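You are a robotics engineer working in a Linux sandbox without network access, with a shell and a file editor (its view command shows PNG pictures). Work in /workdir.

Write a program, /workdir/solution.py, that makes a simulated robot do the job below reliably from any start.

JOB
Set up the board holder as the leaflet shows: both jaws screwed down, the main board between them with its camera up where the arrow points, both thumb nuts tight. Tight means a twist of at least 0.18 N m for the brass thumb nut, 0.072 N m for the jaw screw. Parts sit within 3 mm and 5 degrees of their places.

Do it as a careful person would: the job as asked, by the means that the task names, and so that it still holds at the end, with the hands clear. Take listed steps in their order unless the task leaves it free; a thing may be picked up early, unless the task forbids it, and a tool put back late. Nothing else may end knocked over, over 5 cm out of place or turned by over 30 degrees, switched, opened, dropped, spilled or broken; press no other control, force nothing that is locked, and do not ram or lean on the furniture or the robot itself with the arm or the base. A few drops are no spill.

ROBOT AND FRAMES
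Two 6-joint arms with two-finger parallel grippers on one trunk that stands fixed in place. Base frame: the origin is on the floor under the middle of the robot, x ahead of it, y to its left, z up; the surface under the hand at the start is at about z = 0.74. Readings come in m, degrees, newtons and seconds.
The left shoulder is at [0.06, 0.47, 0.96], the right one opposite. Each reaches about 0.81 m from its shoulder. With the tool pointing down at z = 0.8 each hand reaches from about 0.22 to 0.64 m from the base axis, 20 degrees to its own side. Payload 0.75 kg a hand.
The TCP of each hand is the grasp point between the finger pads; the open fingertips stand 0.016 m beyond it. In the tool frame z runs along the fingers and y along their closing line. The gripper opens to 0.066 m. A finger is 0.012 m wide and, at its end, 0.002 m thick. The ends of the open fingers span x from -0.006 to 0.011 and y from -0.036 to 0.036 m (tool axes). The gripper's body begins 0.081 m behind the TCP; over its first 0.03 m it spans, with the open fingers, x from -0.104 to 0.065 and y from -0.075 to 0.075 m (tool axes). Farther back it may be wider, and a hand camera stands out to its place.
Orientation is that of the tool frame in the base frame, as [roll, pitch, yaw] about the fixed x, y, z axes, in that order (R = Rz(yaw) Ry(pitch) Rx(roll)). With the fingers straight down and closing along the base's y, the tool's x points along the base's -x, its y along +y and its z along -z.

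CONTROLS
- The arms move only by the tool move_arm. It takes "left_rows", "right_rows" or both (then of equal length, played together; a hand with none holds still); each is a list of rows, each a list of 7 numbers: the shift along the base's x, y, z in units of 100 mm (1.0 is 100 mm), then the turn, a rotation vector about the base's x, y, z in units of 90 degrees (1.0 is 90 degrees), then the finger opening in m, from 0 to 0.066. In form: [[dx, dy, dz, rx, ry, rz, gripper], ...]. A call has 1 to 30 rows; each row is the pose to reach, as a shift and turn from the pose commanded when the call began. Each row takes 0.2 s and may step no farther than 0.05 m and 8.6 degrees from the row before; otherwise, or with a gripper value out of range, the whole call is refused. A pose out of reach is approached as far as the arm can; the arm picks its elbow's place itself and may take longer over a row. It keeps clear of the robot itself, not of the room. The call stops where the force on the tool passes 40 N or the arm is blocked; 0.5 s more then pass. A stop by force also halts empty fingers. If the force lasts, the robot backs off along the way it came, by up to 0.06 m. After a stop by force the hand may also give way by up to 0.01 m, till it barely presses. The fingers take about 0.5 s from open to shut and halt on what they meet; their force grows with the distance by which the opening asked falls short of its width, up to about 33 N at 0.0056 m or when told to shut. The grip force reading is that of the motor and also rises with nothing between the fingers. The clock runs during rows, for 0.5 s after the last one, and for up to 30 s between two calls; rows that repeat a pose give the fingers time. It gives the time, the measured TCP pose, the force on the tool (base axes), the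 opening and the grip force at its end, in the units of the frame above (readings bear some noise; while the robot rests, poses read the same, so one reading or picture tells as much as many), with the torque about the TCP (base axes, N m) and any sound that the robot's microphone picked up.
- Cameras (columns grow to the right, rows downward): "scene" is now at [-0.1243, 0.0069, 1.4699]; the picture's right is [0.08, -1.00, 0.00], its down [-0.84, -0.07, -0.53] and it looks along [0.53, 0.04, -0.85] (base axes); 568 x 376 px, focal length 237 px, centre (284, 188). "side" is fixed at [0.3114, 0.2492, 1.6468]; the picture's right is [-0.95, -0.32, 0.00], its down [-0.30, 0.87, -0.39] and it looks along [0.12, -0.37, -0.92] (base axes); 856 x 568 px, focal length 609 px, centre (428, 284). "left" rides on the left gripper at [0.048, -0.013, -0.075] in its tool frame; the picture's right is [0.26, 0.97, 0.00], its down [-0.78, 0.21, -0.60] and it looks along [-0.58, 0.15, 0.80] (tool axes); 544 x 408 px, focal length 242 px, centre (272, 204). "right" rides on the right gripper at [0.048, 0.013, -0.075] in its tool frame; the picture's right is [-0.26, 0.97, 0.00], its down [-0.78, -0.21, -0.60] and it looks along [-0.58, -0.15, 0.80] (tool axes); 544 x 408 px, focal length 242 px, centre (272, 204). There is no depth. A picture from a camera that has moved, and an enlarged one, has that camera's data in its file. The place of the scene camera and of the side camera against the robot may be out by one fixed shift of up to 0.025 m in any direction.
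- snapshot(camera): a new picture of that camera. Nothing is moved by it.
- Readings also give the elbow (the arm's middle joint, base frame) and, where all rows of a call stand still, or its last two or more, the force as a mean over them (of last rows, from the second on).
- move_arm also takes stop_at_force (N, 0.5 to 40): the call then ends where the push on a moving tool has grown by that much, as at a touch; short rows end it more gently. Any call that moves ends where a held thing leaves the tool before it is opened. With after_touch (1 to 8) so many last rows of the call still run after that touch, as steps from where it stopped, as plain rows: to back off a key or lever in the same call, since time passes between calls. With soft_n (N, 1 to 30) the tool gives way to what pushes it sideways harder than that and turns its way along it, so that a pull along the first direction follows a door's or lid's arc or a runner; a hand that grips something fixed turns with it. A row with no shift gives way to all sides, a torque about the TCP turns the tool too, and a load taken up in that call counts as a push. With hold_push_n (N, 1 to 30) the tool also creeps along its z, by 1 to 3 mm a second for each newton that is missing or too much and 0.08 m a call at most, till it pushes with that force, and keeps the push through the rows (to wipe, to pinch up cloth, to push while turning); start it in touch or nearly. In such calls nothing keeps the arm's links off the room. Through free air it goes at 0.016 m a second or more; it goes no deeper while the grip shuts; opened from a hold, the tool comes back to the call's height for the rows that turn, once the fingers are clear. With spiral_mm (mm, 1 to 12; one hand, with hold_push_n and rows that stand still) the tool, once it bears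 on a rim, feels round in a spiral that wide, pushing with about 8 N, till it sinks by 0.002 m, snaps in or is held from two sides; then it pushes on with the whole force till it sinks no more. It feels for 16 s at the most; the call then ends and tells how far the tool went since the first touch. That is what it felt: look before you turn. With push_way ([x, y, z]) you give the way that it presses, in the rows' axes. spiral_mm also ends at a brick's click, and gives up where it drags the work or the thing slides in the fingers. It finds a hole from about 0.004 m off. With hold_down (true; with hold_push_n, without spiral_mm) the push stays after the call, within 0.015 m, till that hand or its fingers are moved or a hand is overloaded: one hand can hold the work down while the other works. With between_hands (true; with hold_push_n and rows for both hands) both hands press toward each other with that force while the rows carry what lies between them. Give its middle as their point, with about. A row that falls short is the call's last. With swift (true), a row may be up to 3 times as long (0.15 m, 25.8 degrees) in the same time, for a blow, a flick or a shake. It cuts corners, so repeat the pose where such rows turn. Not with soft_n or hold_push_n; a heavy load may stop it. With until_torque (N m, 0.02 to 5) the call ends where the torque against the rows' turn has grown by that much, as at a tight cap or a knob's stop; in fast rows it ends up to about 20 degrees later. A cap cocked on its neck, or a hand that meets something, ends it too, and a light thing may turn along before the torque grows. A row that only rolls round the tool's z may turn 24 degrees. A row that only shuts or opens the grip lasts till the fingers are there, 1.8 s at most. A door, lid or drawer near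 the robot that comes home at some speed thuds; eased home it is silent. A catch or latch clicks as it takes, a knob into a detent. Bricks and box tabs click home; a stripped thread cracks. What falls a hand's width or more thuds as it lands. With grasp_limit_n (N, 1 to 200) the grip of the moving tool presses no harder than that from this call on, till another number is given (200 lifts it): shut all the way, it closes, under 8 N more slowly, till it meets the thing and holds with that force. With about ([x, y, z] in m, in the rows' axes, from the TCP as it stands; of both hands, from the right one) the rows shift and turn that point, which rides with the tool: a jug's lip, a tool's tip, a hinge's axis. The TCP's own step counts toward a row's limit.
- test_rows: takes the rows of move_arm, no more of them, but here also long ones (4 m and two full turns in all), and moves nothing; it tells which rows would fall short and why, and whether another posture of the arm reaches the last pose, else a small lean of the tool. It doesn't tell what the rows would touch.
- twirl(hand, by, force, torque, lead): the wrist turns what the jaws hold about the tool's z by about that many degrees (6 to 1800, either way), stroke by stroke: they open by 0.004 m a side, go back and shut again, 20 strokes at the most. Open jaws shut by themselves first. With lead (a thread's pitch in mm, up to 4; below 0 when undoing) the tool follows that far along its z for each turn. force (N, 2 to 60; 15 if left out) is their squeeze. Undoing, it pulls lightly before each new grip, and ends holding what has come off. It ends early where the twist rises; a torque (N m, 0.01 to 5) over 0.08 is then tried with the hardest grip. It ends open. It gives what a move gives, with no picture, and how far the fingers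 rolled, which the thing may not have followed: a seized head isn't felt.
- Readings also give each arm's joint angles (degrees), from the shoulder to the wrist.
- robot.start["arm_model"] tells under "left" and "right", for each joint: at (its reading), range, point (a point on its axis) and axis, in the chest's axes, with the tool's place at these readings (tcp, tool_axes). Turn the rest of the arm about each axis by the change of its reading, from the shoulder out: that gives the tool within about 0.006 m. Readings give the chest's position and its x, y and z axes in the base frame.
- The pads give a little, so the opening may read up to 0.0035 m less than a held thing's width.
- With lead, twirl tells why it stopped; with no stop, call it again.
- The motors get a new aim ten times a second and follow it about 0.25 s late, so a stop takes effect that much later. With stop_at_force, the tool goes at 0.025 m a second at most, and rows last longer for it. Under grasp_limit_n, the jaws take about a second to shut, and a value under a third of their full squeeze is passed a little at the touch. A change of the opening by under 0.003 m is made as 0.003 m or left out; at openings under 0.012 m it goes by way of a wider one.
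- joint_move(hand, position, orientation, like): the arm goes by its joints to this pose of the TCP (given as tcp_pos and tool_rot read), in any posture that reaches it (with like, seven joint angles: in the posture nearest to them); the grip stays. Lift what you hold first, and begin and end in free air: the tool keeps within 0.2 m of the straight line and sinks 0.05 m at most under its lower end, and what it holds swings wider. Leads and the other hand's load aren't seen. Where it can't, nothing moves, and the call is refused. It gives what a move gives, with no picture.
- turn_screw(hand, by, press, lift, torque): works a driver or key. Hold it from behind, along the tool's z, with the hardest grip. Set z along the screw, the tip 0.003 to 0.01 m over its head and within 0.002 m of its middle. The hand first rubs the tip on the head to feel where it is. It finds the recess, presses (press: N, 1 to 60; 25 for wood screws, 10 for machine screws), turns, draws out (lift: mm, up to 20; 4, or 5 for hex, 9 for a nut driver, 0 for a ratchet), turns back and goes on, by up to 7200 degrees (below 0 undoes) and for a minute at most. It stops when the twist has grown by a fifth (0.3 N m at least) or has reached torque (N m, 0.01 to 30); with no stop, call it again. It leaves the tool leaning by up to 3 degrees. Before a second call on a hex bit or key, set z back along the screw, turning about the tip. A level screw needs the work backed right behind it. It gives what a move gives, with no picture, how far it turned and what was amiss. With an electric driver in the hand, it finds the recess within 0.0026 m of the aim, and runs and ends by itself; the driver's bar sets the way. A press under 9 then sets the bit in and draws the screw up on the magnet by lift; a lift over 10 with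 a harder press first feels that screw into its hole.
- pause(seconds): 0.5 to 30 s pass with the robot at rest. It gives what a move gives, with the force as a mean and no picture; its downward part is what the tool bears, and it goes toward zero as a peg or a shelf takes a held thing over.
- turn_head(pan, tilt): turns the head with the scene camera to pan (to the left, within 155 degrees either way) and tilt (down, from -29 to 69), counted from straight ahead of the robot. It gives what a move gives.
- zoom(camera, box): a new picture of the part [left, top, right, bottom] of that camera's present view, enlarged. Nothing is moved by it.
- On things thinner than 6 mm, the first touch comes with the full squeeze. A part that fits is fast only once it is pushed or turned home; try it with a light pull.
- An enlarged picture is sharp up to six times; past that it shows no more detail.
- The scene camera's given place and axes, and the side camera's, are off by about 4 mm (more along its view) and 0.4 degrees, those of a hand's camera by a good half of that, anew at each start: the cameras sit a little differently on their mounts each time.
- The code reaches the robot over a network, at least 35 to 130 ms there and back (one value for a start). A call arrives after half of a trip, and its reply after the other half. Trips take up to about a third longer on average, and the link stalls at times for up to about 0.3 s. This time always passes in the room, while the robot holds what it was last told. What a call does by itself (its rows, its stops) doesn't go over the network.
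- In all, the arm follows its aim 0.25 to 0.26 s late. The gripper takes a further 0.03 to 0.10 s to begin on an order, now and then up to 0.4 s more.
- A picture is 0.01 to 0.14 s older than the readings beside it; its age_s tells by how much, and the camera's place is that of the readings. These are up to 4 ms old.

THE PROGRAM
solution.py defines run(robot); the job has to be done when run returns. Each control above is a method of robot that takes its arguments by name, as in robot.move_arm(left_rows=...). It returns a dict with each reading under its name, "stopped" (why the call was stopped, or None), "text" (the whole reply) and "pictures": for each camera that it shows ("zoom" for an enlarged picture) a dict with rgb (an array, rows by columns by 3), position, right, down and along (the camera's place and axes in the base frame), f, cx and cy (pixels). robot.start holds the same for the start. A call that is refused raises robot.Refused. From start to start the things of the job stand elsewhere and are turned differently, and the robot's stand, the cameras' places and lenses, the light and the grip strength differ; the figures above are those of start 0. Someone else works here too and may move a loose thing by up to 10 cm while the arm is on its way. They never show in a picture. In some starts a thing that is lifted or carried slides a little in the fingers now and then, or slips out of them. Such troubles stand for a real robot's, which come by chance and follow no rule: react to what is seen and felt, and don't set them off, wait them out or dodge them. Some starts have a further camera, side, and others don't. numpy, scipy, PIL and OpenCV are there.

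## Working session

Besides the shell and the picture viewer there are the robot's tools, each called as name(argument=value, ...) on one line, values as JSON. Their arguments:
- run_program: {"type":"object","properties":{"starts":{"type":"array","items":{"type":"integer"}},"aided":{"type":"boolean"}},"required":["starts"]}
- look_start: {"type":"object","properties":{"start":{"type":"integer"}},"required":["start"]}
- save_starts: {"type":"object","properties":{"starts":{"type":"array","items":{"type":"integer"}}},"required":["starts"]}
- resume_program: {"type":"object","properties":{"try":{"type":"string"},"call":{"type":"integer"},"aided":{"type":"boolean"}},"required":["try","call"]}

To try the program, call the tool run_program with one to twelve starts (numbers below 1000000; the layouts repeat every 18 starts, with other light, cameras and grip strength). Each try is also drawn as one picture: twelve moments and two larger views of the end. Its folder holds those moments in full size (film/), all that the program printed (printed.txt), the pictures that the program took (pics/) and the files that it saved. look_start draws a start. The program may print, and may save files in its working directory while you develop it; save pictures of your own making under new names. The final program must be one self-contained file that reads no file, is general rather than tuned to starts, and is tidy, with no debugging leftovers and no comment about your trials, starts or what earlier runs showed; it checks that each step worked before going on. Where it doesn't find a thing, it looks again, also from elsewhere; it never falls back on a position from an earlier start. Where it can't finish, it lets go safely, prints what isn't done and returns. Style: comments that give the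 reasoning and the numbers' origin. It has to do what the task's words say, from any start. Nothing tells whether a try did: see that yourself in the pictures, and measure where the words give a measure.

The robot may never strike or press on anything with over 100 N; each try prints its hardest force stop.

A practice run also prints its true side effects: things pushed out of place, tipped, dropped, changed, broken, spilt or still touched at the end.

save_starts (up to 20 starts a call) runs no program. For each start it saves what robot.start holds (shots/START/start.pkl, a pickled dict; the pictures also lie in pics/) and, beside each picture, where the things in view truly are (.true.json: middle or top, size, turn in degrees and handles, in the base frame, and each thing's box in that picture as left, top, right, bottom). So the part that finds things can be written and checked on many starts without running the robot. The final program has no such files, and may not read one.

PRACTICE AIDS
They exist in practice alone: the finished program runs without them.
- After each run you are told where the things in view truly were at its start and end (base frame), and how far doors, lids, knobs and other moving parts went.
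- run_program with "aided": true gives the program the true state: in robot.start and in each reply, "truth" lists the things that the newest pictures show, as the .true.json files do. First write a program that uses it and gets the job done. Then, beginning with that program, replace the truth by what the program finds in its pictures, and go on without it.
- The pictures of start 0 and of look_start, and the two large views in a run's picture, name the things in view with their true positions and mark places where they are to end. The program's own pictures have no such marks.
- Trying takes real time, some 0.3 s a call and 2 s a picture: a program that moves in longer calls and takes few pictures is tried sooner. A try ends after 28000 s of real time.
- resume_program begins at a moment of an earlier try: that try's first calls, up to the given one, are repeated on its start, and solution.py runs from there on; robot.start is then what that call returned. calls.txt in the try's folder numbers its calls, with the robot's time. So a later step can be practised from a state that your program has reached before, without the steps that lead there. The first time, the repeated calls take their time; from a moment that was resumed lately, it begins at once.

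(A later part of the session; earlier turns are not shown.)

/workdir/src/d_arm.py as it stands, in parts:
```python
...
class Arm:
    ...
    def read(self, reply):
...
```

```bash
cd /workdir; sed -n 1,300p src/h_hands.py
```

```text
# ----------------------------------------------------------------------------------------------
# Handling: taking a part, setting it into its seat, and turning it
# ----------------------------------------------------------------------------------------------

LEVEL = (0.006, 0.006)   # radians by which a part that stands flat may seem to tilt


class Hands(Planner):
    def check(self, arm, reply=None):
        if arm.held and arm.width < arm.gripped - min(4, arm.gripped / 2):
            arm.held = None
            raise Trouble("it slipped out of the fingers")
        if reply and reply["stopped"]:
            raise Trouble("the %s arm was stopped: %s" % (arm.side, reply["stopped"]))

    def rise(self, arm):
        """Straight up to the carrying height, or by the shoulder alone at the end of the reach."""
        low = min([lowest(gripper(round(arm.width)), arm.pose)]
                  + [lowest(thing.shape.solids, thing.pose) for thing in [arm.held] if thing])
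        lack = TABLE + CARRY - low
        if lack > 8 and arm.outline(lifted(arm.pose, lack)) is not None:
            self.check(arm, arm.go(lifted(arm.pose, lack / 4), lifted(arm.pose, lack)))
        elif lack > 8:
            self.check(arm, arm.drive([arm.q - np.eye(6)[1] * lack / 700 * k for k in (0.3, 1)]))

    def travel(self, arm, T, grip=None):
        """Over to T, coming down on it from the carrying height."""
        for other in self.arms:
            if other is not arm:
                self.park(other)
        self.rise(arm)
        low = min([lowest(gripper(round(arm.width)), T)]
                  + [lowest(thing.shape.solids, T @ arm.hold) for thing in [arm.held] if thing])
        over = lifted(T, max(0.0, TABLE + CARRY - low))
        over = over if arm.outline(over) is not None else lifted(T, max(0.0, TABLE + STUD_TOP + 5 - low))
        arm.parked = False
        self.check(arm, arm.drive(self.route(arm, over), grip))
        self.check(arm, arm.follow(between(over, T, 20)))

    def park(self, arm):
        """Beside the mat, out of the head's view and of the other arm's way."""
        if not arm.parked:
            self.rise(arm)
            self.check(arm, arm.drive(self.route(arm, frame(posture(0, 0), (300, arm.sign * 400, 980)))))
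            arm.parked = True

    def find_fingers(self, arm, view, reach):
        """The fingers' outline tells where the hand's camera truly sits against them."""
        view.blockers, tool = [], inv(arm.eye)
        seen = fit(view, fingers_shape(arm.width), tool, reach, (tool, spread(2.5, rad(0.3))))
        self.note("eye", seen.share, gap(inv(seen.pose), arm.eye)[:3])
        if seen.share > 0.85:
            arm.eye = inv(seen.pose)

    def outlooks(self, arm, point, distance, swings):
        """Poses from which the hand's camera sees a point, one for each swing round it that is in reach."""
        bearing, probe, found = np.arctan2(*(point - arm.shoulder)[1::-1]), Thing(HOLDER, None), []
        for swing in swings:
            # The fingers hide the middle of the picture, so the point is put a little under it.
            axes = [posture(bearing + swing, lean) for lean in rad([10, 20, 30, 40])]
            poses = [frame(R, point - R @ (arm.eye[:3, 3] + distance * unit([-0.42, arm.sign * 0.08, 0.9]))) for R in axes]
            costs = [self.effort(arm, T, OPEN, probe) + 99 * (self.room(shift(25) @ T, OPEN)[1] < 19) for T in poses]
            found += [poses[np.argmin(costs)]] * bool(min(costs) < 20)
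        return found

    def calibrate(self, arm):
        """Looks at the holder from three sides, from so far off that no error can bring a knock."""
        good = 0
        for T in self.outlooks(arm, carry(self.holder.pose, UP * PLATE), 220, rad([0, 35, -35, 70, -70])):
            if good < 3:
                self.travel(arm, T, OPEN)
                good += self.register(self.picture(arm), 15 if good else 60)
        if not good:
            raise Trouble("the %s hand's camera doesn't make out the holder" % arm.side)
        arm.calibrated = True

    def spot(self, arm, thing, mm):
        """Finds a loose part in the hand's picture, within so many mm of where it should be."""
        mounted = self.mounted(thing)
        base = thing if mounted else thing.base or thing   # a screw in its block is found by the block
        if mounted:
            self.register(self.picture(arm))
            mm = 1.0 if thing.base in self.fitted else mm
        if base.shape is SCREW and tilt_of(base.pose) < 1:   # it stands in a jaw's hole
            seen = self.gauge(arm, base, base.pose, (0.6, 0.6, 1.0), 0.02, False)
        else:
            view = self.picture(arm, thing.middle, 2 * base.shape.radius + 4 * mm + 20)
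            tilt = (0.06, 0.06) if base.shape is BOARD or mounted else LEVEL
            if base.shape is SCREW:
                seen = self.silhouette(view, base, 2 * mm + 3)
                seen.place = max(aliases(SCREW, seen.place), key=lambda pose: np.trace(inv(pose) @ base.pose))
            else:
                seen = self.match(view, base, (mm, mm, mm if mounted else min(mm, 1.5)), (*tilt, mm / 60), 4 * mm * (mm > 3))
        self.note("spot", seen.share, gap(seen.place, base.pose), view=seen.view, things=[(base, seen.place)])
        if seen.good:
            self.relocate(base, seen.place)
        if not seen.good or base is not thing and self.match(seen.view, thing, 0.4, (0.03, 0.03, 0.001)).share < 0.5:
            self.doubts.append(thing.middle)
            if not (mounted and seen.share > 0.35):   # a poor fit, yet something is there
                thing.base = None
            raise Trouble("it isn't where it was")

    def inspect(self, arm, view):
        """Finds how the part sits in the fingers. It can slide and swing between the pads; the driver's
        tapered handle can also skew and roll, and its black flanks don't show against the fingers."""
        thing, driver = arm.held, arm.held.shape is DRIVER
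        if driver:
            pads = frame(thing.pose[:3, :3], carry(arm.pose, TIP - UP * 12))
            loose, swings, skews = ((2, 1, 2), (0.1, 0.1, 0.15)), range(-16, 17, 8), range(-8, 9, 4)
        else:
            pads = arm.pose @ shift(*TIP - UP * 2)
            loose, swings, skews = ((1.5, 0.4, 1.5), (0.02, 0.06, 0.03)), range(-36, 37, 9), (0,)
        seen = self.match(view, thing, *loose, axes=pads)
        if seen.share < (0.7 if driver else 0.8):
            slides = [frame(exp(rad([skew, swing, 0])), (x, 0, z)) for swing in swings for skew in skews
                      for x, z in ((0, 0), (4, 0), (-4, 0), (0, 4))]
            seen = self.recognise(view, thing, [pads @ slide @ inv(pads) @ thing.pose for slide in slides], *loose, pads)
            # A dark screw shows poorly between the black fingers; it helps if it is just where it should be.
            off = gap(seen.place, thing.pose)
            seen.good |= seen.share > 0.56 and seen.count > 20 and (driver or norm(off[:3]) < 2.5 and norm(off[3:]) < rad(5))
        self.note("held", seen.share, seen.count, gap(seen.place, thing.pose), view=view, things=[(thing, seen.place)])
        if seen.good:   # the driver's roll doesn't matter: the blades find the recess and the mat rights the handle
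            arm.hold = inv(arm.pose) @ seen.place @ flat(0, 0, 0, -driver * yaw_of(inv(thing.pose) @ seen.place))
            arm.update()
        return seen.good

    def close_up(self, arm):
        return self.picture(arm, arm.held.middle, 3 * arm.held.shape.radius + 20)

    def lower(self, arm, point, goal, depth, slack, expected=1.0):
        """Feels down with a point of the tool, which is to meet the goal within the slack, till it
        is so deep under it (True) or is held up (False). Each step that it doesn't follow adds
        about 1.4 N. Higher than a touch is expected, the shoulder's play is the likelier cause."""
        def off():
            return carry(arm.pose, point) - goal

        idle = astray = 0
        while off()[2] > -depth:
            high = off()[2]
            miss = off()[:2] - arm.levers(point)[1] * max(high, 0)
            wait = norm(miss) > slack + 0.3 * max(0, high - 1.5) and high > -1.2
            if idle > (2 if high < expected else 6) or wait and astray > 3 and high < expected:
                return False
            wait &= astray <= 3
            aside = -0.6 * miss / max(1.0, norm(miss) / (1.5 if high < expected else 5)) * (norm(miss) > 0.7 * slack)
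            self.check(arm, arm.step(point, -1.3 * (not wait), aside))
            self.note("  step", wait, miss, high)
            astray = astray + 1 if wait else 0
            idle = 0 if high - off()[2] > 0.4 else idle + (not wait)
        return True

    def back_off(self, arm, point, height):
        """Takes the push away and lifts a point of the tool to this height."""
        for count in range(6):
            lack = height - carry(arm.pose, point)[2]
            if lack > 1:
                if not count:
                    arm.ease()
                self.check(arm, arm.step(point, min(lack, 5)))

    def approach(self, arm, thing, grasp):
        """Hovers over a part and looks at it and its close neighbours. Tells whether the plan holds."""
        planned = thing.pose @ grasp.pose
        self.travel(arm, lifted(planned, 45), grasp.opening)
        self.spot(arm, thing, 6)
        for other in self.loose:
            if other not in (thing, thing.base) and not other.base and clearance(
                    other.shape.solids, other.pose, thing.shape.solids, thing.pose) < 15:
                seen = self.match(self.picture(arm), other, (4, 4, 1.5), (*LEVEL, 0.07))
                self.note("neighbour", seen.share, gap(seen.place, other.pose))
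                self.relocate(other, seen.place if seen.good else other.pose)
        T = thing.pose @ grasp.pose
        return norm(gap(T, planned)[3:]) < rad(12) and self.effort(arm, T, grasp.opening, thing) < np.inf

    def pick(self, arm, thing, grasp):
        """Takes a part and lifts it. Tells whether it could be seen how it sits in the fingers."""
        def at(z):
            return lifted(thing.pose @ grasp.pose, z)

        self.check(arm, arm.go(at(30), at(15)))
        self.spot(arm, thing, 1.5)
        self.check(arm, arm.go(at(9)))
        goal = carry(at(0), TIP)
        if thing.shape is BOARD or thing.shape is SCREW and tilt_of(thing.pose) > 1:   # so low that the tips have to touch down
            self.lower(arm, TIP, goal, 0.8, 1.0)
        else:
            self.lower(arm, TIP, goal, -0.6, 1.0, -1)
            self.back_off(arm, TIP, goal[2] - 1.5)
        if carry(arm.pose, TIP)[2] > goal[2] + 4:
            raise Trouble("the fingers don't get down to it")
        miss = inv(arm.pose) @ at(0)
        arm.pinch(0)
        self.note("grip", gap(miss, np.eye(4)), arm.width, arm.squeeze)
        if not -4 < arm.width - grasp.width < 2.5:
            arm.pinch(grasp.opening)
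            raise Trouble("the fingers didn't get hold of it")
        self.origins.setdefault(thing.shape, thing.pose)
        # Closing centres the part between the pads and squares it up to them.
        arm.held, arm.gripped, arm.opening, thing.base = thing, arm.width, grasp.opening, None
        arm.hold = shift(*(carry(miss, TIP) - TIP) * (1, 0, 1)) @ inv(grasp.pose)
        arm.update()
        self.check(arm, arm.go(*(lifted(arm.pose, z) for z in (3, 7, 12, 18, 25, 34))))
        if self.inspect(arm, self.close_up(arm)):
            return True
        self.rise(arm)   # against another background
        return self.inspect(arm, self.close_up(arm))

    def let_go(self, arm):
        arm.ease()
        arm.pinch(arm.opening)
        arm.held = None
        arm.go(lifted(arm.pose, 6), lifted(arm.pose, 25))

    def put(self, arm, seat):
        """Sets the held part into its seat; it stays in the fingers. The joints jitter by about
        1 mm, more than the holes' clearance, so the part is touched down and slid till it drops in."""
        thing = arm.held
        _, chosen, pose = self.way_in(arm, seat)
        nominal = carry(pose, seat.point) + UP * seat.entry
        mouth = nominal.copy()

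        def at(*heights):
            cost, _, pose = self.way_in(arm, seat, [chosen])
            if cost == np.inf:
                raise Trouble("it can't be set down as it sits in the fingers")
            return [shift(*(mouth - carry(pose, seat.point) + UP * z)) @ pose @ inv(arm.hold) for z in heights]

        def off():
            return carry(thing.pose, seat.point) - mouth

        def height():
            return off()[2]

        def look(anew=False):
            if anew or thing.shape is not SCREW:
                self.register(self.picture(arm))
            view = self.picture(arm, mouth + UP * 9, 70) if thing.shape is SCREW else self.close_up(arm)
            self.inspect(arm, view)
            if seat.guide.shape is JAW:   # the hole is the jaw's, and the jaw can shift on its stud
                seen = self.match(view, seat.guide, 0.7, (*LEVEL, 0.02))
                if not seen.good:   # swung round it, perhaps onto a rail
                    stud = carry(seat.guide.pose, (STUD_X - JAW_X, 0, 0))
                    seen = self.recognise(view, seat.guide, [swung(lifted(seat.guide.pose, 1), UP * turn, stud)
                                                             for turn in rad(np.arange(-12, 13, 3))], 1, 0.04)
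                self.note("guide", seen.share, gap(seen.place, seat.guide.pose))
                mouth[:] = carry(seen.place if seen.good else seat.guide.pose, (HOLE_X - JAW_X, 0, JAW_HIGH))

        def point():
            return carry(arm.hold, seat.point)

        def sink(around):
            """Down the stud or the hole, centred anew wherever it sticks. A screw that hasn't gone in
            by its own width would topple when let go; on its way it draws a shifted jaw into place."""
            mouth[:] = nominal + around
            for again in range(3):
                if height() > 10 - seat.entry + seat.slack or again:
                    arm.ease()
                    self.check(arm, arm.go(*at(*np.arange(height() - 1, 6 - seat.entry, -5),
                                               min(height() - 0.5, seat.slack + 4 - seat.entry))))
                self.lower(arm, point(), mouth, seat.entry - seat.slack + 2.5 * (not seat.slack), 1.0, 2 - seat.entry)
                self.note("down", off(), seat.entry)
                if height() < seat.slack + 2 - seat.entry:
                    return True
            return thing.shape is not SCREW

        self.travel(arm, *at(20))
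        if seat.guide is None:
            self.check(arm, arm.go(*at(12, 6)))
            self.lower(arm, point(), mouth, 8, 5, 2.5)
            return
        look(True)
        self.check(arm, arm.go(*at(14, 9)))
        caught = min(2.8, seat.entry - 1.5)   # deeper than any chamfer or error of sight
        slack = 0.6 if thing.shape is SCREW else 0.9
        for attempt in range(12):
            look(attempt % 3 == 0)
            if norm(gap(*at(0), arm.pose)[3:]) > rad(3):   # it has swung between the pads
                self.check(arm, arm.go(*at(14, 12, 9)))
                look(True)
            # Where the first tries miss, the sight may be out: the later ones spiral round the mouth.
            around = exp(UP * 2.4 * attempt)[0] * slack * np.sqrt(max(0, attempt - 2))
            self.lower(arm, point(), mouth + around, caught, slack)
            self.note("stop", off())
            look()
            self.note("caught?", off())
            if height() < -1:
                self.lower(arm, point(), mouth + around, caught, slack)
            if height() < -caught and sink(around):
                return
            self.back_off(arm, point(), mouth[2] + 6)
        raise Trouble("it doesn't go in")

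    def gauge(self, arm, thing, pose, mm, turn, anew=True):
        """Looks at a part on the holder that should be at about this pose."""
        if anew:
            self.register(self.picture(arm))
        view = self.picture(arm, carry(pose, thing.shape.solids[0].middle), 3 * thing.shape.radius + 20)
        guesses = [lifted(pose, z) for z in (0, -1.5, 1.5, 3, 5, 8)]
```

```bash
cd /workdir; sed -n 300,535p src/h_hands.py
```

```text
        guesses = [lifted(pose, z) for z in (0, -1.5, 1.5, 3, 5, 8)]
        # A short search as well, since a wide one can be drawn off by the rails' bright edges.
        seen = max((self.recognise(view, thing, guesses, np.minimum(mm, most), turn) for most in (0.7, 9)), key=Fit.worth)
        self.note("gauge", seen.share, gap(seen.place, pose), view=view, things=[(thing, seen.place)])
        return seen

    def idle_twists(self, arm, poses):
        """The twist that the wrist reads at each step of a turn through free air. It is the joints'
        friction, which changes smoothly along the way and reaches 0.3 N m where the hand leans far."""
        twists = []
        for T in poses:
            self.check(arm, arm.follow([T]))
            twists.append(arm.twist)
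        self.note("idle", np.array(twists))
        return np.convolve(np.pad(twists, 2, "reflect"), np.array([1, 2, 3, 2, 1]) / 9, "valid")

    def ready(self, arm):
        if not arm.calibrated:
            self.calibrate(arm)


class Turning:
    """Runs a screw or a thumb nut down its thread by strokes of the fingers, and tightens the nut."""

    def __init__(self, hands, thing):
        self.hands, self.thing, self.nut = hands, thing, thing.shape is NUT
        self.pitch, self.width, self.opening = (1.0, 2 * NUT_R, 39) if self.nut else (0.8, 2 * HEAD_R, 21)   # M6, M5
        self.home, self.axis = TABLE + DECK + (0.4 if self.nut else -SHANK), shift(*thing.pose[:2, 3])
        self.arm, self.lean, self.first, self.last = hands.sweep(thing, *self.span(self.home), self.opening)
        self.angles = np.linspace(0, self.first - self.last, int(deg(self.first - self.last) / 7.5) + 2)[1:]
        self.idle = None

    @property
    def left(self):
        """How far it still has to go down."""
        return self.thing.pose[2, 3] - self.home

    def span(self, z):
        """From the fingertips' height up to the top of what they hold, for the part at z."""
        if self.nut:
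            return z + 7, z + NUT_HIGH
        return max(z + SHANK - 2.5, TABLE + DECK + 0.2), z + SHANK + HEAD

    def at(self, heading, z=0.0):
        return shift(z=z) @ self.axis @ pinch_pose(0, 0, *self.span(self.thing.pose[2, 3]), heading, self.lean)

    def measure(self, anew=True):
        seen = self.hands.gauge(self.arm, self.thing, self.thing.pose, (0.25, 0.25, 1.0), (0.01, 0.01, 0.001), anew)
        if seen.good:
            self.thing.pose = lifted(self.axis, max(self.home, seen.place[2, 3]))
        return seen

    def holds(self):
        """The pads give by 1.2 to 1.8 mm on a good hold."""
        return -2.0 < self.arm.width - self.width < 0.5

    def swing(self, poses):
        """Turns till the twist grows by a little over the task's, and tells whether it did."""
        return "torque" in (self.arm.follow(poses, pressing=True, until_torque=0.23)["stopped"] or "")

    def slip(self, poses):
        """Turns all the way, however the pads slip."""
        return not self.arm.follow(poses, pressing=True)["stopped"]

    def wrench(self, poses):
        """Turns step by step, reading the twist at rest, and tells whether it passed the task's 0.18 N m
        by more than the reading's noise (0.035). It goes on to 0.33 if the pads hold that."""
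        most = 0.0
        for pose, idle in zip(poses, self.idle):
            if most < 0.33 and self.slip([pose]):
                most = max(most, self.arm.twist - idle)
        self.hands.note("twist", most)
        return most > 0.22

    def stroke(self, turn, slack):
        """One grip and turn. Tells how far the fingers went with a good hold, and what the turn found."""
        hands, arm, first = self.hands, self.arm, self.first
        goal, touching = carry(self.at(first), TIP), not self.nut and self.left < 2.2
        floor = goal[2] - 1 - self.nut * min(self.left, 3)   # any lower, the fingers would foul a jaw's brackets
        for _ in range(3):   # the shoulder may overshoot either way
            # Once little of the screw's head is left to hold, the tips go down on the jaw.
            hands.lower(arm, TIP, goal, *((-0.6, slack) if touching else (-1.0, slack, -1)))
            hands.back_off(arm, TIP, floor)
            if carry(arm.pose, TIP)[2] < goal[2] + 2.5:
                break
        miss = carry(inv(flat(*carry(self.at(first), TIP), first)), carry(arm.pose, TIP))   #dbg
        arm.pinch(0)
        # It follows the thread, 1 mm ahead, which keeps a light push on it.
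        before = arm.pose
        found = self.holds() and turn([self.at(first - a, -1 - self.pitch * a / 2 / np.pi) for a in self.angles])
        turned, held = wrap(yaw_of(before @ inv(arm.pose)) - 1.5) + 1.5, self.holds()
        hands.note("stroke", turn == self.wrench or slack < 1, deg(turned), miss, arm.width, arm.twist, found and turn != self.slip and "torque")
        self.thing.pose = lifted(self.thing.pose, -min(self.left, self.pitch * turned / 2 / np.pi))
        arm.ease()
        arm.pinch(self.opening)
        self.swing_back(turned)
        return turned * held, found and held

    def swing_back(self, turned):
        headings = np.linspace(self.first - turned, self.first, int(abs(deg(turned)) / 7.5) + 2)
        self.hands.check(self.arm, self.arm.follow([self.at(heading, 4.5 + self.nut) for heading in headings]))

    def run_down(self):
        """Long strokes, with a look about once a turn, till it is seen or felt to be down. They end
        well short of the nut's seat, since a stop on torque comes up to 20 degrees late."""
        since, lowest_yet, idle, enough = 0.0, self.left, 0, 1.3 if self.nut else 0.1
        for _ in range(90):
            if self.left < enough and self.nut:
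                return
            turned, stopped = self.stroke(*((self.swing, 2.2) if self.nut else (self.slip, 1.3)))
            stopped &= self.nut
            since += turned
            if since > rad(300) or stopped or not turned or self.left < enough:
                if self.measure().good and self.left < enough + min(0.3 + 0.4 * stopped + 0.2 * idle, 1.1):
                    return
                idle = 0 if self.left < lowest_yet - 0.3 else idle + 1
                since, lowest_yet = 0.0, lowest_yet if idle else self.left
                if idle > 7:
                    break
        raise Trouble("it doesn't run down its thread")

    def make_tight(self):
        """The pads slip on the knurl till they meet a rib, one in 30 degrees; then the wrist feels
        the twist. It has to be felt in three strokes."""
        firm, self.idle = 0, self.hands.idle_twists(self.arm, [self.at(self.first - a, 5.5) for a in self.angles])
        self.swing_back(self.angles[-1])
        for _ in range(24):
            firm += self.stroke(self.wrench, 2.0)[1]
            if firm == 3:
                return
        raise Trouble("it can't be felt to be tight")

    def snug(self):
        """A further turn takes the screw to its seat, where the pads slip; the rest is the driver's work."""
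        turned = 0.0
        for _ in range(7):
            if turned < 2 * np.pi:
                turned += self.stroke(self.slip, 1.0)[0]

    def tighten(self):
        self.hands.ready(self.arm)
        self.arm.opening = self.opening
        for heading in (self.last, self.first):   # looks from both ends set the arm's model right
            self.hands.travel(self.arm, self.at(heading, 22), self.opening)
            self.measure()
        self.arm.go(self.at(self.first, 10), self.at(self.first, 6))
        self.run_down()
        self.make_tight() if self.nut else self.snug()
        self.arm.go(lifted(self.arm.pose, 6), lifted(self.arm.pose, 22))
        if self.measure().good and self.left > 1.3:
            raise Trouble("it is stuck short of its seat")


class Driving:
    """Tightens a screw with the driver that a hand holds, by swinging the hand round the driver's axis."""

    def __init__(self, hands, arm, seat):
        self.hands, self.arm, self.mouth = hands, arm, seat.pose[:3, 3]
        cost, self.pose, first, last = hands.stance(arm, arm.held, arm.hold, seat)
        if cost == np.inf:
            raise Trouble("the arm can't swing it round the screw")
        self.headings = np.arange(first, last - 0.01, -rad(5))
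        self.heading, self.idle, self.excess = self.headings[-1], None, 0.0
        hands.note("stance", cost, deg(tilt_of(self.pose(first))), deg(tilt_of(self.pose((first + last) / 2))), deg(tilt_of(self.pose(last))), deg(wrap(first)), deg(wrap(last)))

    @property
    def tip(self):
        return self.arm.hold[:3, 3]

    def at(self, heading, z):
        return lifted(self.pose(heading), z) @ inv(self.arm.hold)

    def look(self):
        """Tells how far beside the recess the tip is seen. Its distance from the camera is the least
        sure, so that is counted where the line of sight to it passes 1.5 mm under the head's top."""
        hands, arm = self.hands, self.arm
        hands.register(hands.picture(arm))
        view = hands.picture(arm, carry(arm.held.pose, UP * 25), 110)
        hands.inspect(arm, view)
        hands.note("tip", arm.held.pose[:3, 3] - self.mouth, self.tip)
        return norm(cast(view.camera[:3, 3], arm.held.pose[None, :3, 3], self.mouth[2] - 1.5) - self.mouth[:2])

    def enter(self, attempt):
        """Sets the tip into the recess, a funnel that takes it from 2 mm off."""
        self.hands.check(self.arm, self.arm.go(*(self.at(self.headings[0], z) for z in (9, 7))))
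        self.look()
        around = exp(UP * 2.4 * attempt)[0] * np.sqrt(max(0, attempt - 1))
        passed = self.hands.lower(self.arm, self.tip, self.mouth + around, 4.5, 0.8)
        return self.look() < 2 and not passed

    def stroke(self):
        """Turns step by step, pressing with 8 N, and tells whether the screw got tight. Its twist grows
        by 0.05 N m a step. What that has over 0.17, more than friction and noise can feign, is summed;
        so it ends at about 0.35 N m, or after some more steps if the handle slips earlier."""
        arm, drift = self.arm, np.zeros(2)

        def aim(heading, press):
            q = arm.joints(shift(*-drift) @ self.at(heading, -2.5))
            return q + arm.lead(q, self.tip, -press * self.pose(heading)[:3, 2])

        self.hands.check(arm, arm.drive([aim(self.heading, press) for press in (4, 6, 8)], pressing=True))
        for self.heading, idle in zip(self.headings[1:], self.idle):
            self.hands.check(arm, arm.drive([aim(self.heading, 8)], pressing=True))
            # The hand is steered back over the recess, or the handle would swing between the pads.
            drift = 0.8 * drift + 0.5 * (arm.held.pose[:2, 3] - self.mouth[:2])
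            self.excess += max(0.0, arm.twist - idle - 0.17)
            self.hands.note("  turn", round(deg(wrap(self.heading))), arm.twist - idle, arm.force, arm.held.pose[:3, 3] - self.mouth, arm.q * 0 + np.r_[deg(arm.q - arm.joints(self.at(self.heading, -2.5)))[:3], (arm.q - arm.joints(self.at(self.heading, -2.5)))[3:]], globals().get('probe_truth', str)())
            if self.excess > 0.4:
                return self.look() < 2.5
        return False

    def draw_out(self):
        """What the joints' friction keeps of the twist can jam the blades, so they turn back a little as they rise."""
        arm = self.arm
        arm.ease()
        self.hands.check(arm, arm.follow([arm.held.pose @ flat(0, 0, z, rad(z)) @ inv(arm.hold) for z in (2, 4, 6, 9)]))

    def swing_back(self):
        self.hands.check(self.arm, self.arm.follow([self.at(h, 12) for h in self.headings[::-1] if h >= self.heading]))
        self.heading = self.headings[0]

    def tighten(self):
        hands, arm, misses = self.hands, self.arm, 0
        hands.travel(arm, self.at(self.headings[0], 26))
        self.look()   # looks from both ends set the arm's model right
        hands.check(arm, arm.go(self.at(self.headings[0], 12)))
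        self.idle = hands.idle_twists(arm, [self.at(heading, 12) for heading in self.headings[1:]])
        self.look()
        for _ in range(16):
            self.swing_back()
            misses = 0 if self.enter(misses) else misses + 1
            tight = not misses and self.stroke()
            self.draw_out()
            if tight:
                return True
        raise Trouble("the screw can't be felt to be tight")
```

```bash
cd /workdir; cat src/d_arm.py
```

```text
# ----------------------------------------------------------------------------------------------
# An arm: where its hand truly is, and how to get it somewhere in spite of the joints' friction
# ----------------------------------------------------------------------------------------------

JOINTS = [0, 1, 3, 4, 5, 6]   # of the seven readings, the third belongs to no joint
OPEN = 66.0
WRIST = np.array([0.0, 0.0, -200.0])   # where the wrist's axes meet, in the tool frame
STRAIGHTEST = 12.0                     # degrees of bend that the elbow always keeps
STIFFNESS = np.array([150, 200, 230, 50, 120, 50])   # N m a radian, roughly, as the joints give way


def short(value, enough, scale):
    """A cost that grows with the square of what a value lacks."""
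    return (max(0.0, enough - value) / scale) ** 2


def posture(heading, lean):
    """Tool axes for fingers that lean from straight down toward the heading and close across it."""
    return exp(UP * heading) @ exp([0, -lean, 0]) @ np.diag([-1.0, 1.0, -1.0])


def between(A, B, mm=30.0, degrees=7.0):
    """Poses along the straight way from A to B, without A."""
    d = gap(B, A)
    n = int(np.ceil(max(norm(d[:3]) / mm, deg(norm(d[3:])) / degrees, 1e-6)))
    return [nudge(A, d * (k + 1) / n) for k in range(n)]


class Arm:
    """The readings come from the motors and miss the true hand by some mm and degrees. A Kalman
    filter learns that from each picture of the holder. Its state: six joint offsets, the shoulder's
    mounting, the hand's mounting, and a remainder that holds only near the present posture."""

    PRIOR = np.r_[rad([2.0] * 6), 15, 15, 3, rad([0.7, 0.7, 1.5]), [2.0] * 3, rad([0.4] * 3),
                  0.5, 0.5, 0.8, rad([0.15] * 3)]

    def __init__(self, bench, side):
        self.bench, self.side, self.sign, start = bench, side, 1 if side == "left" else -1, bench.robot.start
        model, chest = start["arm_model"][side], np.array(start["chest position"])
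        self.zero = rad(np.array(model["at"])[JOINTS])
        self.limits = rad(np.array(model["range"])[JOINTS])
        self.points = (np.array(model["point"])[JOINTS] + chest) * 1000
        self.axes = unit(np.array(model["axis"])[JOINTS])
        self.end = frame(Rotation.from_matrix(np.array(model["tool_axes"]).T).as_matrix(),
                         (np.array(model["tcp"]) + chest) * 1000)
        self.shoulder = self.points[1]
        self.upper, self.fore = norm(self.points[2] - self.shoulder), norm(carry(self.end, WRIST) - self.points[2])
        self.crank = np.arccos(unit(self.points[2] - self.shoulder)[2]) - self.zero[1]   # of the upper arm
        self.x, self.P = np.zeros(24), np.diag(self.PRIOR ** 2)
        self.grip, self.opening, self.held, self.q, self.parked, self.calibrated = OPEN, OPEN, None, None, False, False
        self.read(start)
        self.goal, self.lag = self.q, np.zeros(6)   # the angles last asked for; the aim's lead on them
        self.commanded = posture(yaw_of(self.told) + np.pi, 0)   # the hands begin straight down
        self.lens = View(start["pictures"][side])
        self.eye = inv(self.told) @ self.lens.told   # the camera in the tool frame

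    def chain(self, q):
        T, axes, points = np.eye(4), [], []
        for axis, point, angle in zip(self.axes, self.points, q - self.zero):
            axes.append(T[:3, :3] @ axis)
            points.append(T[:3, :3] @ point + T[:3, 3])
            R = exp(axis * angle)
            T = T @ frame(R, point - R @ point)
        T = T @ self.end
        return T, np.c_[np.cross(axes, T[:3, 3] - points), axes].T

    def truly(self, q):
        T, J = self.chain(q + self.x[:6])
        return nudge(self.mount @ T @ self.hand, self.x[18:]), J

    def outline(self, T):
        """The joint angles for T in closed form, elbow up and wrist bent down; None if too far."""
        T = inv(self.mount) @ nudge(T, -self.x[18:]) @ inv(self.hand)
        x, y, z = carry(T, WRIST) - self.shoulder
        cosine = (x * x + y * y + z * z - self.upper ** 2 - self.fore ** 2) / (2 * self.upper * self.fore)
        if abs(cosine) > np.cos(rad(STRAIGHTEST)):
            return None
        waist, bend = np.arctan2(y, x), np.arccos(cosine)
        rise = np.arctan2(np.hypot(x, y), z) - np.arctan2(self.fore * np.sin(bend), self.upper + self.fore * cosine)
        M = (exp(UP * waist) @ exp([0, rise + bend, 0])).T @ T[:3, :3]
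        way = self.axes[0, 2]
        return np.array([way * waist, rise - self.crank, bend + self.crank, way * np.arctan2(M[1, 2], M[0, 2]),
                         np.arccos(np.clip(M[2, 2], -1, 1)), way * np.arctan2(M[2, 1], -M[2, 0])]) - self.x[:6]

    def strain(self, q):
        """What a posture costs: nothing well inside the arm's range, endless beyond it."""
        if q is None:
            return np.inf
        spare = deg(np.minimum(q - self.limits[:, 0], self.limits[:, 1] - q))
        bend, forearm, pitch = deg([q[2] + self.x[2] - self.crank, q[3], q[4]])
        if spare[1] < 0.8 or spare[3:].min() < 6 or pitch < 18 or abs(forearm) > 115:
            return np.inf
        return (short(spare[1], 7, 5) + short(spare[1], 3.8, 0.9) + short(spare[3:].min(), 20, 12)
                + short(bend, 36, 14) + short(pitch, 40, 16) + 0.5 * (forearm / 90) ** 2)

    @staticmethod
    def solve(forward, T, q):
        for _ in range(12):
            F, J = forward(q)
            miss = gap(T, F)
            if norm(miss[:3]) < 0.02 and norm(miss[3:]) < 1e-4:
                break
            step = np.linalg.lstsq(J, miss, rcond=1e-6)[0]
            q = q + step * min(1, 0.2 / np.abs(step).max())
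        return q

    def joints(self, T):
        """The joint angles that truly put the hand at T; at the end of the reach it leans a little."""
        tip = carry(T, TIP)
        axis = unit(np.cross(T[:3, 2], tip - self.shoulder))
        for lean in rad(np.arange(0, 8, 0.1)):
            leaning = swung(T, axis * lean, tip)
            q = self.outline(leaning)
            if q is not None and (np.abs(np.clip(q, *self.limits.T) - q) < 0.02).all():
                return self.solve(self.truly, leaning, q)
        raise Trouble("a pose is out of the %s arm's reach" % self.side)

    def read(self, reply):
        side = self.side
        self.width, self.squeeze = reply[side + "_gripper_width"] * 1000, reply[side + "_grasp_force"]
        self.twist = reply[side + "_wrist_torque"][2]
        self.force, self.torque = np.array(reply[side + "_ft_force"]), np.array(reply[side + "_wrist_torque"])   #dbg
        told = frame(Rotation.from_euler("xyz", reply[side + "_tool_rot"], degrees=True).as_matrix(),
                     np.array(reply[side + "_tcp_pos"]) * 1000)
        # The pose is read more finely than the angles are, so the angles are taken from it.
        q = self.solve(self.chain, told, rad(np.array(reply[side + "_joint angles"])[JOINTS]))
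        if self.q is not None:
            keep = np.exp(-deg(norm(q - self.q)) / 40)
            self.x[18:] *= keep
            self.P[18:] *= keep
            self.P[:, 18:] *= keep
            self.P[18:, 18:] += np.diag(self.PRIOR[18:] ** 2) * (1 - keep ** 2)
        self.told, self.q = told, q
        self.update()

    def update(self):
        self.mount = nudge(shift(*self.shoulder), self.x[6:12]) @ shift(*-self.shoulder)
        self.hand = nudge(np.eye(4), self.x[12:18])
        self.pose = self.truly(self.q)[0]
        if self.held:
            self.held.pose = self.pose @ self.hold

    def sensitivity(self, point):
        """How the state moves and turns the hand, told about a point."""
        T, J = self.truly(self.q)
        H = np.hstack([J, about(self.shoulder, T[:3, 3]), np.kron(np.eye(2), T[:3, :3]), np.eye(6)])
        return about(T[:3, 3], point) @ H

    def learn(self, seen, place):
        """Takes in the fit of a thing whose place is known."""
        x0 = self.x.copy()
        for _ in range(2):
            camera = self.pose @ self.eye
            turn = np.kron(np.eye(2), camera[:3, :3])
            noise = turn @ np.linalg.inv(seen.info + spread(30, 0.5)) @ turn.T
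            H = self.sensitivity(place[:3, 3])
            gain = self.P @ H.T @ np.linalg.inv(H @ self.P @ H.T + noise)
            self.x = x0 + gain @ (gap(place, camera @ seen.pose) + H @ (self.x - x0))
            self.update()
        self.P = self.P - gain @ H @ self.P

    def play(self, q):
        """Friction holds a joint still while its aim moves within this half width, as measured by
        small steps to and fro. The shoulder's grows with the load, that is with the reach."""
        reach = norm((carry(self.chain(q)[0], WRIST) - self.shoulder)[:2])
        return rad([0.17, 0.00195 * reach, 0.4, 0.05, 0.15, 0.13])

    def send(self, aims, grips, **options):
        """Sends the motors' aims as rows, filled in so that none steps too far. Rows count from
        the commanded pose, which the hand sags from; that sag is kept, turning with the waist."""
        aim, steps = self.goal + self.lag, []
        start = last = frame(self.commanded, self.chain(aim)[0][:3, 3])
        sag, waist = log(self.commanded @ self.chain(aim)[0][:3, :3].T), aim[0]

        def command(q):
            return nudge(self.chain(q)[0], np.r_[0, 0, 0, exp(self.axes[0] * (q[0] - waist)) @ sag])

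        for to, grip in zip(aims, np.broadcast_to(self.grip if grips is None else grips, len(aims))):
            d = gap(command(to), last)
            n = int(max(norm(d[:3]) / 45, deg(norm(d[3:])) / 8)) + 1
            steps += [(command(aim + (to - aim) * (k + 1) / n), grip) for k in range(n)]
            aim, last = to, steps[-1][0]
        for k in range(0, len(steps), 30):
            rows = [[*(gap(T, start) / np.repeat([100, np.pi / 2], 3)), grip / 1000] for T, grip in steps[k:k + 30]]
            start, self.grip = steps[k:k + 30][-1]
            reply = self.bench.call("move_arm", **{self.side + "_rows": np.array(rows).tolist()}, **options)
            self.commanded = (self.told if reply["stopped"] else start)[:3, :3]
            if reply["stopped"]:
                break
        return reply

    def drive(self, angles, grips=None, pressing=False, **options):
        """One call through these joint angles. A joint that turns back has its aim taken across its
        play. In free air the move starts from where the arm is; when pressing, from where it was
        last sent, since what it falls short by is then the push."""
        if not pressing:
            self.goal = self.q
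        q, lag, aims = self.goal, self.lag, []
        for to in angles:
            moves = ((to - q) * lag > 0) | (np.abs(to - q) > rad([0.03, 0.08, 0.1, 0.1, 0.1, 0.1]))
            lag = np.where(moves, np.sign(to - q) * self.play(to), lag)
            if not aims and abs(lag[1] - self.lag[1]) > rad(0.3):   # the shoulder would set off late
                aims.append(q + np.r_[self.lag[0], lag[1], self.lag[2:]])
            q = np.where(moves, to, q)
            aims.append(q + lag)
        reply = self.send(aims, grips, **options)
        self.goal, self.lag = (self.q, 0 * lag) if reply["stopped"] else (q, lag)
        return reply

    def pinch(self, grip, **options):
        """Only the fingers move; such a row lasts till they are there."""
        return self.send([self.goal + self.lag], grip, **options)

    def ease(self):
        """Takes the push away, so that the hand doesn't spring when it lets go."""
        self.send([self.q], None)
        self.goal, self.lag = self.q, 0 * self.lag

    def follow(self, poses, grips=None, pressing=False, **options):
        return self.drive([self.joints(T) for T in poses], grips, pressing, **options)

    def go(self, *stations, grip=None, pressing=False, **options):
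        poses = [self.truly(self.goal)[0] if pressing else self.pose]
        for T in stations:
            poses += between(poses[-1], T)
        return self.follow(poses[1:], grip, pressing, **options)

    def levers(self, point):
        """How each joint moves a point of the tool; and how far it goes aside with each mm that the
        shoulder alone lifts it."""
        T, J = self.truly(self.q)
        J = (about(T[:3, 3], carry(T, point)) @ J)[:3]
        return J, J[:2, 1] / J[2, 1]

    def lead(self, q, point, force):
        """How far the aims must lie beyond these angles for a point of the tool to press with this force."""
        T, J = self.truly(q)
        return force @ (about(T[:3, 3], carry(T, point)) @ J)[:3] / 1000 / STIFFNESS

    def step(self, point, up, aside=(0, 0)):
        """Shifts the aim of a point of the tool, whether or not it has followed so far: up by the
        shoulder alone, aside by the wrist alone. In a straight step the wrist would swing out
        wherever the shoulder sticks or something is in the way."""
        J, slant = self.levers(point)
        W = J[:2, 3:5] - np.outer(slant, J[2, 3:5])
        wrist = np.linalg.solve(W.T @ W + 900 * np.eye(2), W.T @ aside)
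        return self.drive([self.goal + np.r_[0, up / J[2, 1], 0, wrist, 0]], pressing=True)
```

```bash
cd /workdir; ls runs/111_start20 | grep -v '^d' ; grep -n "== mount" runs/111_start20/log.txt; awk '/== mount driver -1/{f=1} f' runs/111_start20/log.txt | cut -c1-170 | head -40; cat runs/111_start20/printed.txt | head -30
```

```text
calls.txt
ck128_put.pkl
ck1533_mount.pkl
ck168_mount.pkl
ck16_mount.pkl
ck199_put.pkl
ck226_tighten.pkl
ck2387_mount.pkl
ck2417_put.pkl
ck2451_mount.pkl
ck2478_put.pkl
ck2550_tighten.pkl
ck2770_mount.pkl
ck2795_put.pkl
ck2835_tighten.pkl
ck435_mount.pkl
ck464_put.pkl
ck493_tighten.pkl
ck52_put.pkl
ck669_mount.pkl
ck89_mount.pkl
film
film.png
log.txt
moves.txt
pics
printed.txt
solution.py
4:c16 == mount jaw -1 t=11/16
58:c89 == mount jaw 1 t=83/65
116:c168 == mount screw 1 t=162/121
306:c435 == mount screw -1 t=555/433
463:c669 == mount driver -1 t=925/732
629:c1533 == mount driver 1 t=1946/1705
791:c2387 == mount driver 0 t=2897/2542
792:c2387 == mount board 0 t=2897/2542
843:c2451 == mount thumb nut -1 t=2952/2585
1011:c2770 == mount thumb nut 1 t=3353/2881
c669 == mount driver -1 t=925/732
c679 survey nut(280,-372,747) nut(311,-228,747) ard(295,4,741) ock(328,127,748)
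c688 survey nut(310,-229,747) nut(279,-373,747) ard(294,2,741) ock(326,126,748)
c696 survey nut(281,-370,747) nut(312,-227,747) ard(296,5,741) ock(329,129,748)
c705 survey nut(312,-228,747) nut(281,-372,747) ard(296,3,741) ock(329,127,748)
c705 == scan left driver [393.6 112.7 740.0] t=948/767
c708 == scan left driver [393.6 -87.3 740.0] t=958/771
c711 == scan left driver [393.6 -217.3 740.0] t=963/775
c714 == scan left driver [236.0 60.0 740.0] t=966/777
c717 == scan left driver [236.0 230.0 740.0] t=971/780
c732 survey nut(311,-228,747) nut(280,-372,747) ard(294,4,741) ock(328,127,748)
c741 survey nut(279,-373,747) nut(310,-229,747) ard(294,2,741) ock(327,126,748)
c749 survey nut(281,-371,747) nut(312,-227,747) ard(296,5,741) ock(329,129,748)
c758 survey nut(312,-228,747) nut(281,-372,747) ard(296,4,741) ock(329,127,748)
c758 == scan left driver [393.6 112.7 740.0] t=1007/826
c761 == scan left driver [393.6 -87.3 740.0] t=1016/830
c764 == scan left driver [393.6 -217.3 740.0] t=1021/834
c767 == scan left driver [236.0 60.0 740.0] t=1024/836
c770 == scan left driver [236.0 230.0 740.0] t=1029/839
c774 == scan right driver [393.6 -287.3 740.0] t=1033/847
c778 == scan right driver [393.6 -87.3 740.0] t=1045/853
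c781 == scan right driver [393.6 42.7 740.0] t=1050/856
c784 == scan right driver [236.0 -60.0 740.0] t=1054/859
c787 == scan right driver [236.0 -230.0 740.0] t=1059/862
c801 survey nut(311,-228,747) nut(280,-372,747) ard(295,4,741) ock(328,127,748)
c810 survey nut(279,-373,747) nut(310,-229,747) ard(294,2,741) ock(327,126,748)
c818 survey nut(281,-370,747) nut(312,-227,747) ard(296,5,741) ock(329,129,748)
c827 survey nut(312,-228,747) nut(281,-372,747) ard(296,4,741) ock(329,127,748)
c827 == scan left driver [393.6 112.7 740.0] t=1087/901
c830 == scan left driver [393.6 -87.3 740.0] t=1096/905
c833 == scan left driver [393.6 -217.3 740.0] t=1101/909
c836 == scan left driver [236.0 60.0 740.0] t=1105/912
c839 == scan left driver [236.0 230.0 740.0] t=1110/915
c843 plan 28.48 left 35 False
c846 spot 0.78 [-1.4 -3.3 -2.5 -0.3 0.2 0.1] #47
c858 survey nut(311,-228,747) nut(280,-372,747) ard(295,4,741) ock(328,127,748)
c867 survey nut(279,-373,747) nut(309,-229,747) ard(294,2,741) ock(327,126,748)
c875 survey nut(281,-371,747) nut(312,-227,747) ard(296,5,741) ock(329,129,748)
c884 survey nut(312,-228,747) nut(281,-372,747) ard(296,3,741) ock(329,127,748)
c884 == scan left driver [393.6 112.7 740.0] t=1156/976
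The driver's work: no hand can take it there.
The driver's work: no loose driver is to be had.
The driver's work: no hand can take it there.
The driver's work: no loose driver is to be had.
The driver's work: no hand can take it there.
The driver's work: no loose driver is to be had.
The driver's work: no hand can take it there.
The driver's work: no loose driver is to be had.
The driver's work: no hand can take it there.
The driver's work: no loose driver is to be had.
The driver's work: no hand can take it there.
The driver's work: no loose driver is to be had.
The driver's work: no hand can take it there.
The driver's work: no loose driver is to be had.
Not done: the driver's work.
The driver's work: no hand can take it there.
The driver's work: no loose driver is to be had.
The driver's work: no hand can take it there.
The driver's work: no loose driver is to be had.
The driver's work: no hand can take it there.
The driver's work: no loose driver is to be had.
The driver's work: no hand can take it there.
The driver's work: no loose driver is to be had.
The driver's work: no hand can take it there.
The driver's work: no loose driver is to be had.
The driver's work: no hand can take it there.
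The driver's work: no loose driver is to be had.
The driver's work: no hand can take it there.
The driver's work: no loose driver is to be had.
Not done: the driver's work.
```

```bash
cd /workdir; cat src/a_geom.py | sed -n 1,141p | grep -n "^def \|^class " ; cat tools/drvplan.py; ls shots | tr '\n' ' '
```

```text
16:class Trouble(Exception):
20:def unit(v):
24:def exp(w):
28:def log(R):
32:def frame(R=np.eye(3), p=(0, 0, 0)):
38:def shift(x=0.0, y=0.0, z=0.0):
42:def flat(x, y, z, yaw):
46:def lifted(T, mm):
50:def inv(T):
54:def carry(T, P):
58:def yaw_of(T):
62:def tilt_of(T):
66:def wrap(a, period=2 * np.pi):
70:def nudge(T, d):
75:def swung(T, turn, point):
80:def gap(A, B):
85:def about(a, b):
92:def ring(x, y, z, r, n=12):
97:def corners(xs, ys, zs):
101:class Solid:
129:def lowest(solids, T):
133:def clearance(solids, A, others, B, enough=15.0):
exec(open('/workdir/dev.py').read())
DRV={0:(328,217,-102),1:(243,171,-58),2:(217,159,-83),3:(359,159,-71),4:(339,63,-82),5:(368,276,-113),6:(305,262,-90),7:(438,225,-121),8:(308,86,-65),9:(227,180,-79),10:(300,132,-91),11:(438,161,-67),12:(318,113,-69),13:(415,107,-68),14:(374,51,-69),15:(437,108,-98),16:(309,194,-61),17:(342,172,-72)}
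CK={0:'070_start18/ck931',1:'064_start37/ck856',2:'067_start38/ck742',3:'068_start39/ck904',4:'070_start40/ck1112',5:'070_start23/ck979',6:'067_start42/ck762',8:'068_start44/ck898',11:'068_start83/ck1276',14:'070_start86/ck1203',16:'062_start34/ck994',17:'064_start53/ck1023',7:'108_start43/ck1035',9:'108_start27/ck674',10:'108_start64/ck697',12:'108_start66/ck834',13:'108_start31/ck801',15:'108_start33/ck1499'}
for L in map(int,sys.argv[1:]):
    job,*_=undump('runs/%s_mount.pkl'%CK[L]);x,y,yaw=DRV[L];job.origins={};job.doubts=[];t0=time.time()
    c=np.array([x-5,y])-exp(UP*rad(yaw))[:2,0]*28;d=Thing(DRIVER,laid(*c,rad(yaw+180)));job.origins[DRIVER]=d.pose
    job.clutter=[t for t in job.clutter if norm(t.middle[:2]-(x,y))>45];job.loose=[t for t in job.loose if t.shape is not SCREW]+[d]
    log=[];job.note=lambda *w,**k:log.append(w[1]);out=[]
    for end in (-1,1,0):
        seat=job.seat(DRIVER,end)
        for n in range(5):
            try: _,arm,g,al,to=job.plan([d],seat)
            except Trouble as e: out.append(str(e));break
            k=grasps(DRIVER).index(g)
            if to is seat and end:
                c,ax,a,b=job.stance(arm,d,inv(g.pose),seat);arm.held=d;out.append('%s DRIVE[%.0f] t%d %d..%d'%(arm.side[0],log[-1],round(deg(tilt_of(ax(a))))*100+round(deg(tilt_of(ax((a+b)/2)))),deg(wrap(a)),deg(wrap(b))));break
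            arm.held=None;d.pose=to.pose;out.append('%s g%d[%.0f]>(%d,%d,%d)'%(arm.side[0],k,log[-1],*d.middle[:2],deg(np.arctan2(-d.pose[1,2],-d.pose[0,2]))))
            if to is seat: break
    print(L,'%ds'%(time.time()-t0),' | '.join(out),flush=True)
0 1 10 11 12 13 14 15 16 17 2 3 4 5 6 7 8 9 
```

```bash
cd /workdir; cat > /tmp/t.py <<'E'
exec(open('/workdir/dev.py').read())
for L in (1,2,9):
    for f in glob.glob('shots/%d/pics/*scene*.true.json'%L):
        for t in json.load(open(f)) if isinstance(json.load(open(f)),list) else json.load(open(f)).get('things',[]):
            if 'driver' in t['name']: print(L,t)
E
python /tmp/t.py; ls shots/2/pics; grep -n "snapshot\|zoom\|turn_head" runs/111_start20/calls.txt | sed -n '/^6[6-9][0-9]:/p' | head -20; ls runs/111_start20/pics | wc -l; ls runs/111_start20/pics | grep scene | tail -n +8 | head
```

```text
1 {'name': 'stubby screwdriver', 'centre': [0.243, 0.171, 0.756], 'size': [0.095, 0.036, 0.033], 'yaw': -58.0, 'tilt': 0, 'foot_top_z': [0.74, 0.773], 'handles': [[0.229, 0.193, 0.756]], 'box': [183, 229, 214, 249]}
2 {'name': 'stubby screwdriver', 'centre': [0.217, 0.159, 0.756], 'size': [0.095, 0.036, 0.033], 'yaw': -83.0, 'tilt': 0, 'foot_top_z': [0.74, 0.773], 'handles': [[0.214, 0.185, 0.756]], 'box': [166, 271, 202, 282]}
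9 {'name': 'stubby screwdriver', 'centre': [0.227, 0.18, 0.756], 'size': [0.095, 0.036, 0.033], 'yaw': -79.0, 'tilt': 0, 'foot_top_z': [0.74, 0.773], 'handles': [[0.222, 0.206, 0.756]], 'box': [222, 193, 248, 200]}
000_left.json
000_left.png
000_left.true.json
000_right.json
000_right.png
000_right.true.json
000_scene.json
000_scene.png
000_scene.true.json
000_side.json
000_side.png
000_side.true.json
668:668 925.9 s snapshot
669:669 926.1 s zoom
671:671 932.1 s turn_head
672:672 932.2 s snapshot
673:673 932.3 s zoom
674:674 932.7 s zoom
675:675 932.9 s zoom
676:676 933.1 s zoom
677:677 933.6 s zoom
678:678 934.0 s zoom
679:679 934.4 s zoom
680:680 938.5 s turn_head
681:681 938.7 s snapshot
682:682 938.8 s zoom
683:683 939.1 s zoom
684:684 939.3 s zoom
685:685 939.5 s zoom
686:686 940.1 s zoom
687:687 940.5 s zoom
688:688 940.8 s zoom
2678
019_scene.png
1002_scene.json
1002_scene.png
1029_scene.json
1029_scene.png
1038_scene.json
1038_scene.png
1047_scene.json
1047_scene.png
1055_scene.json
```

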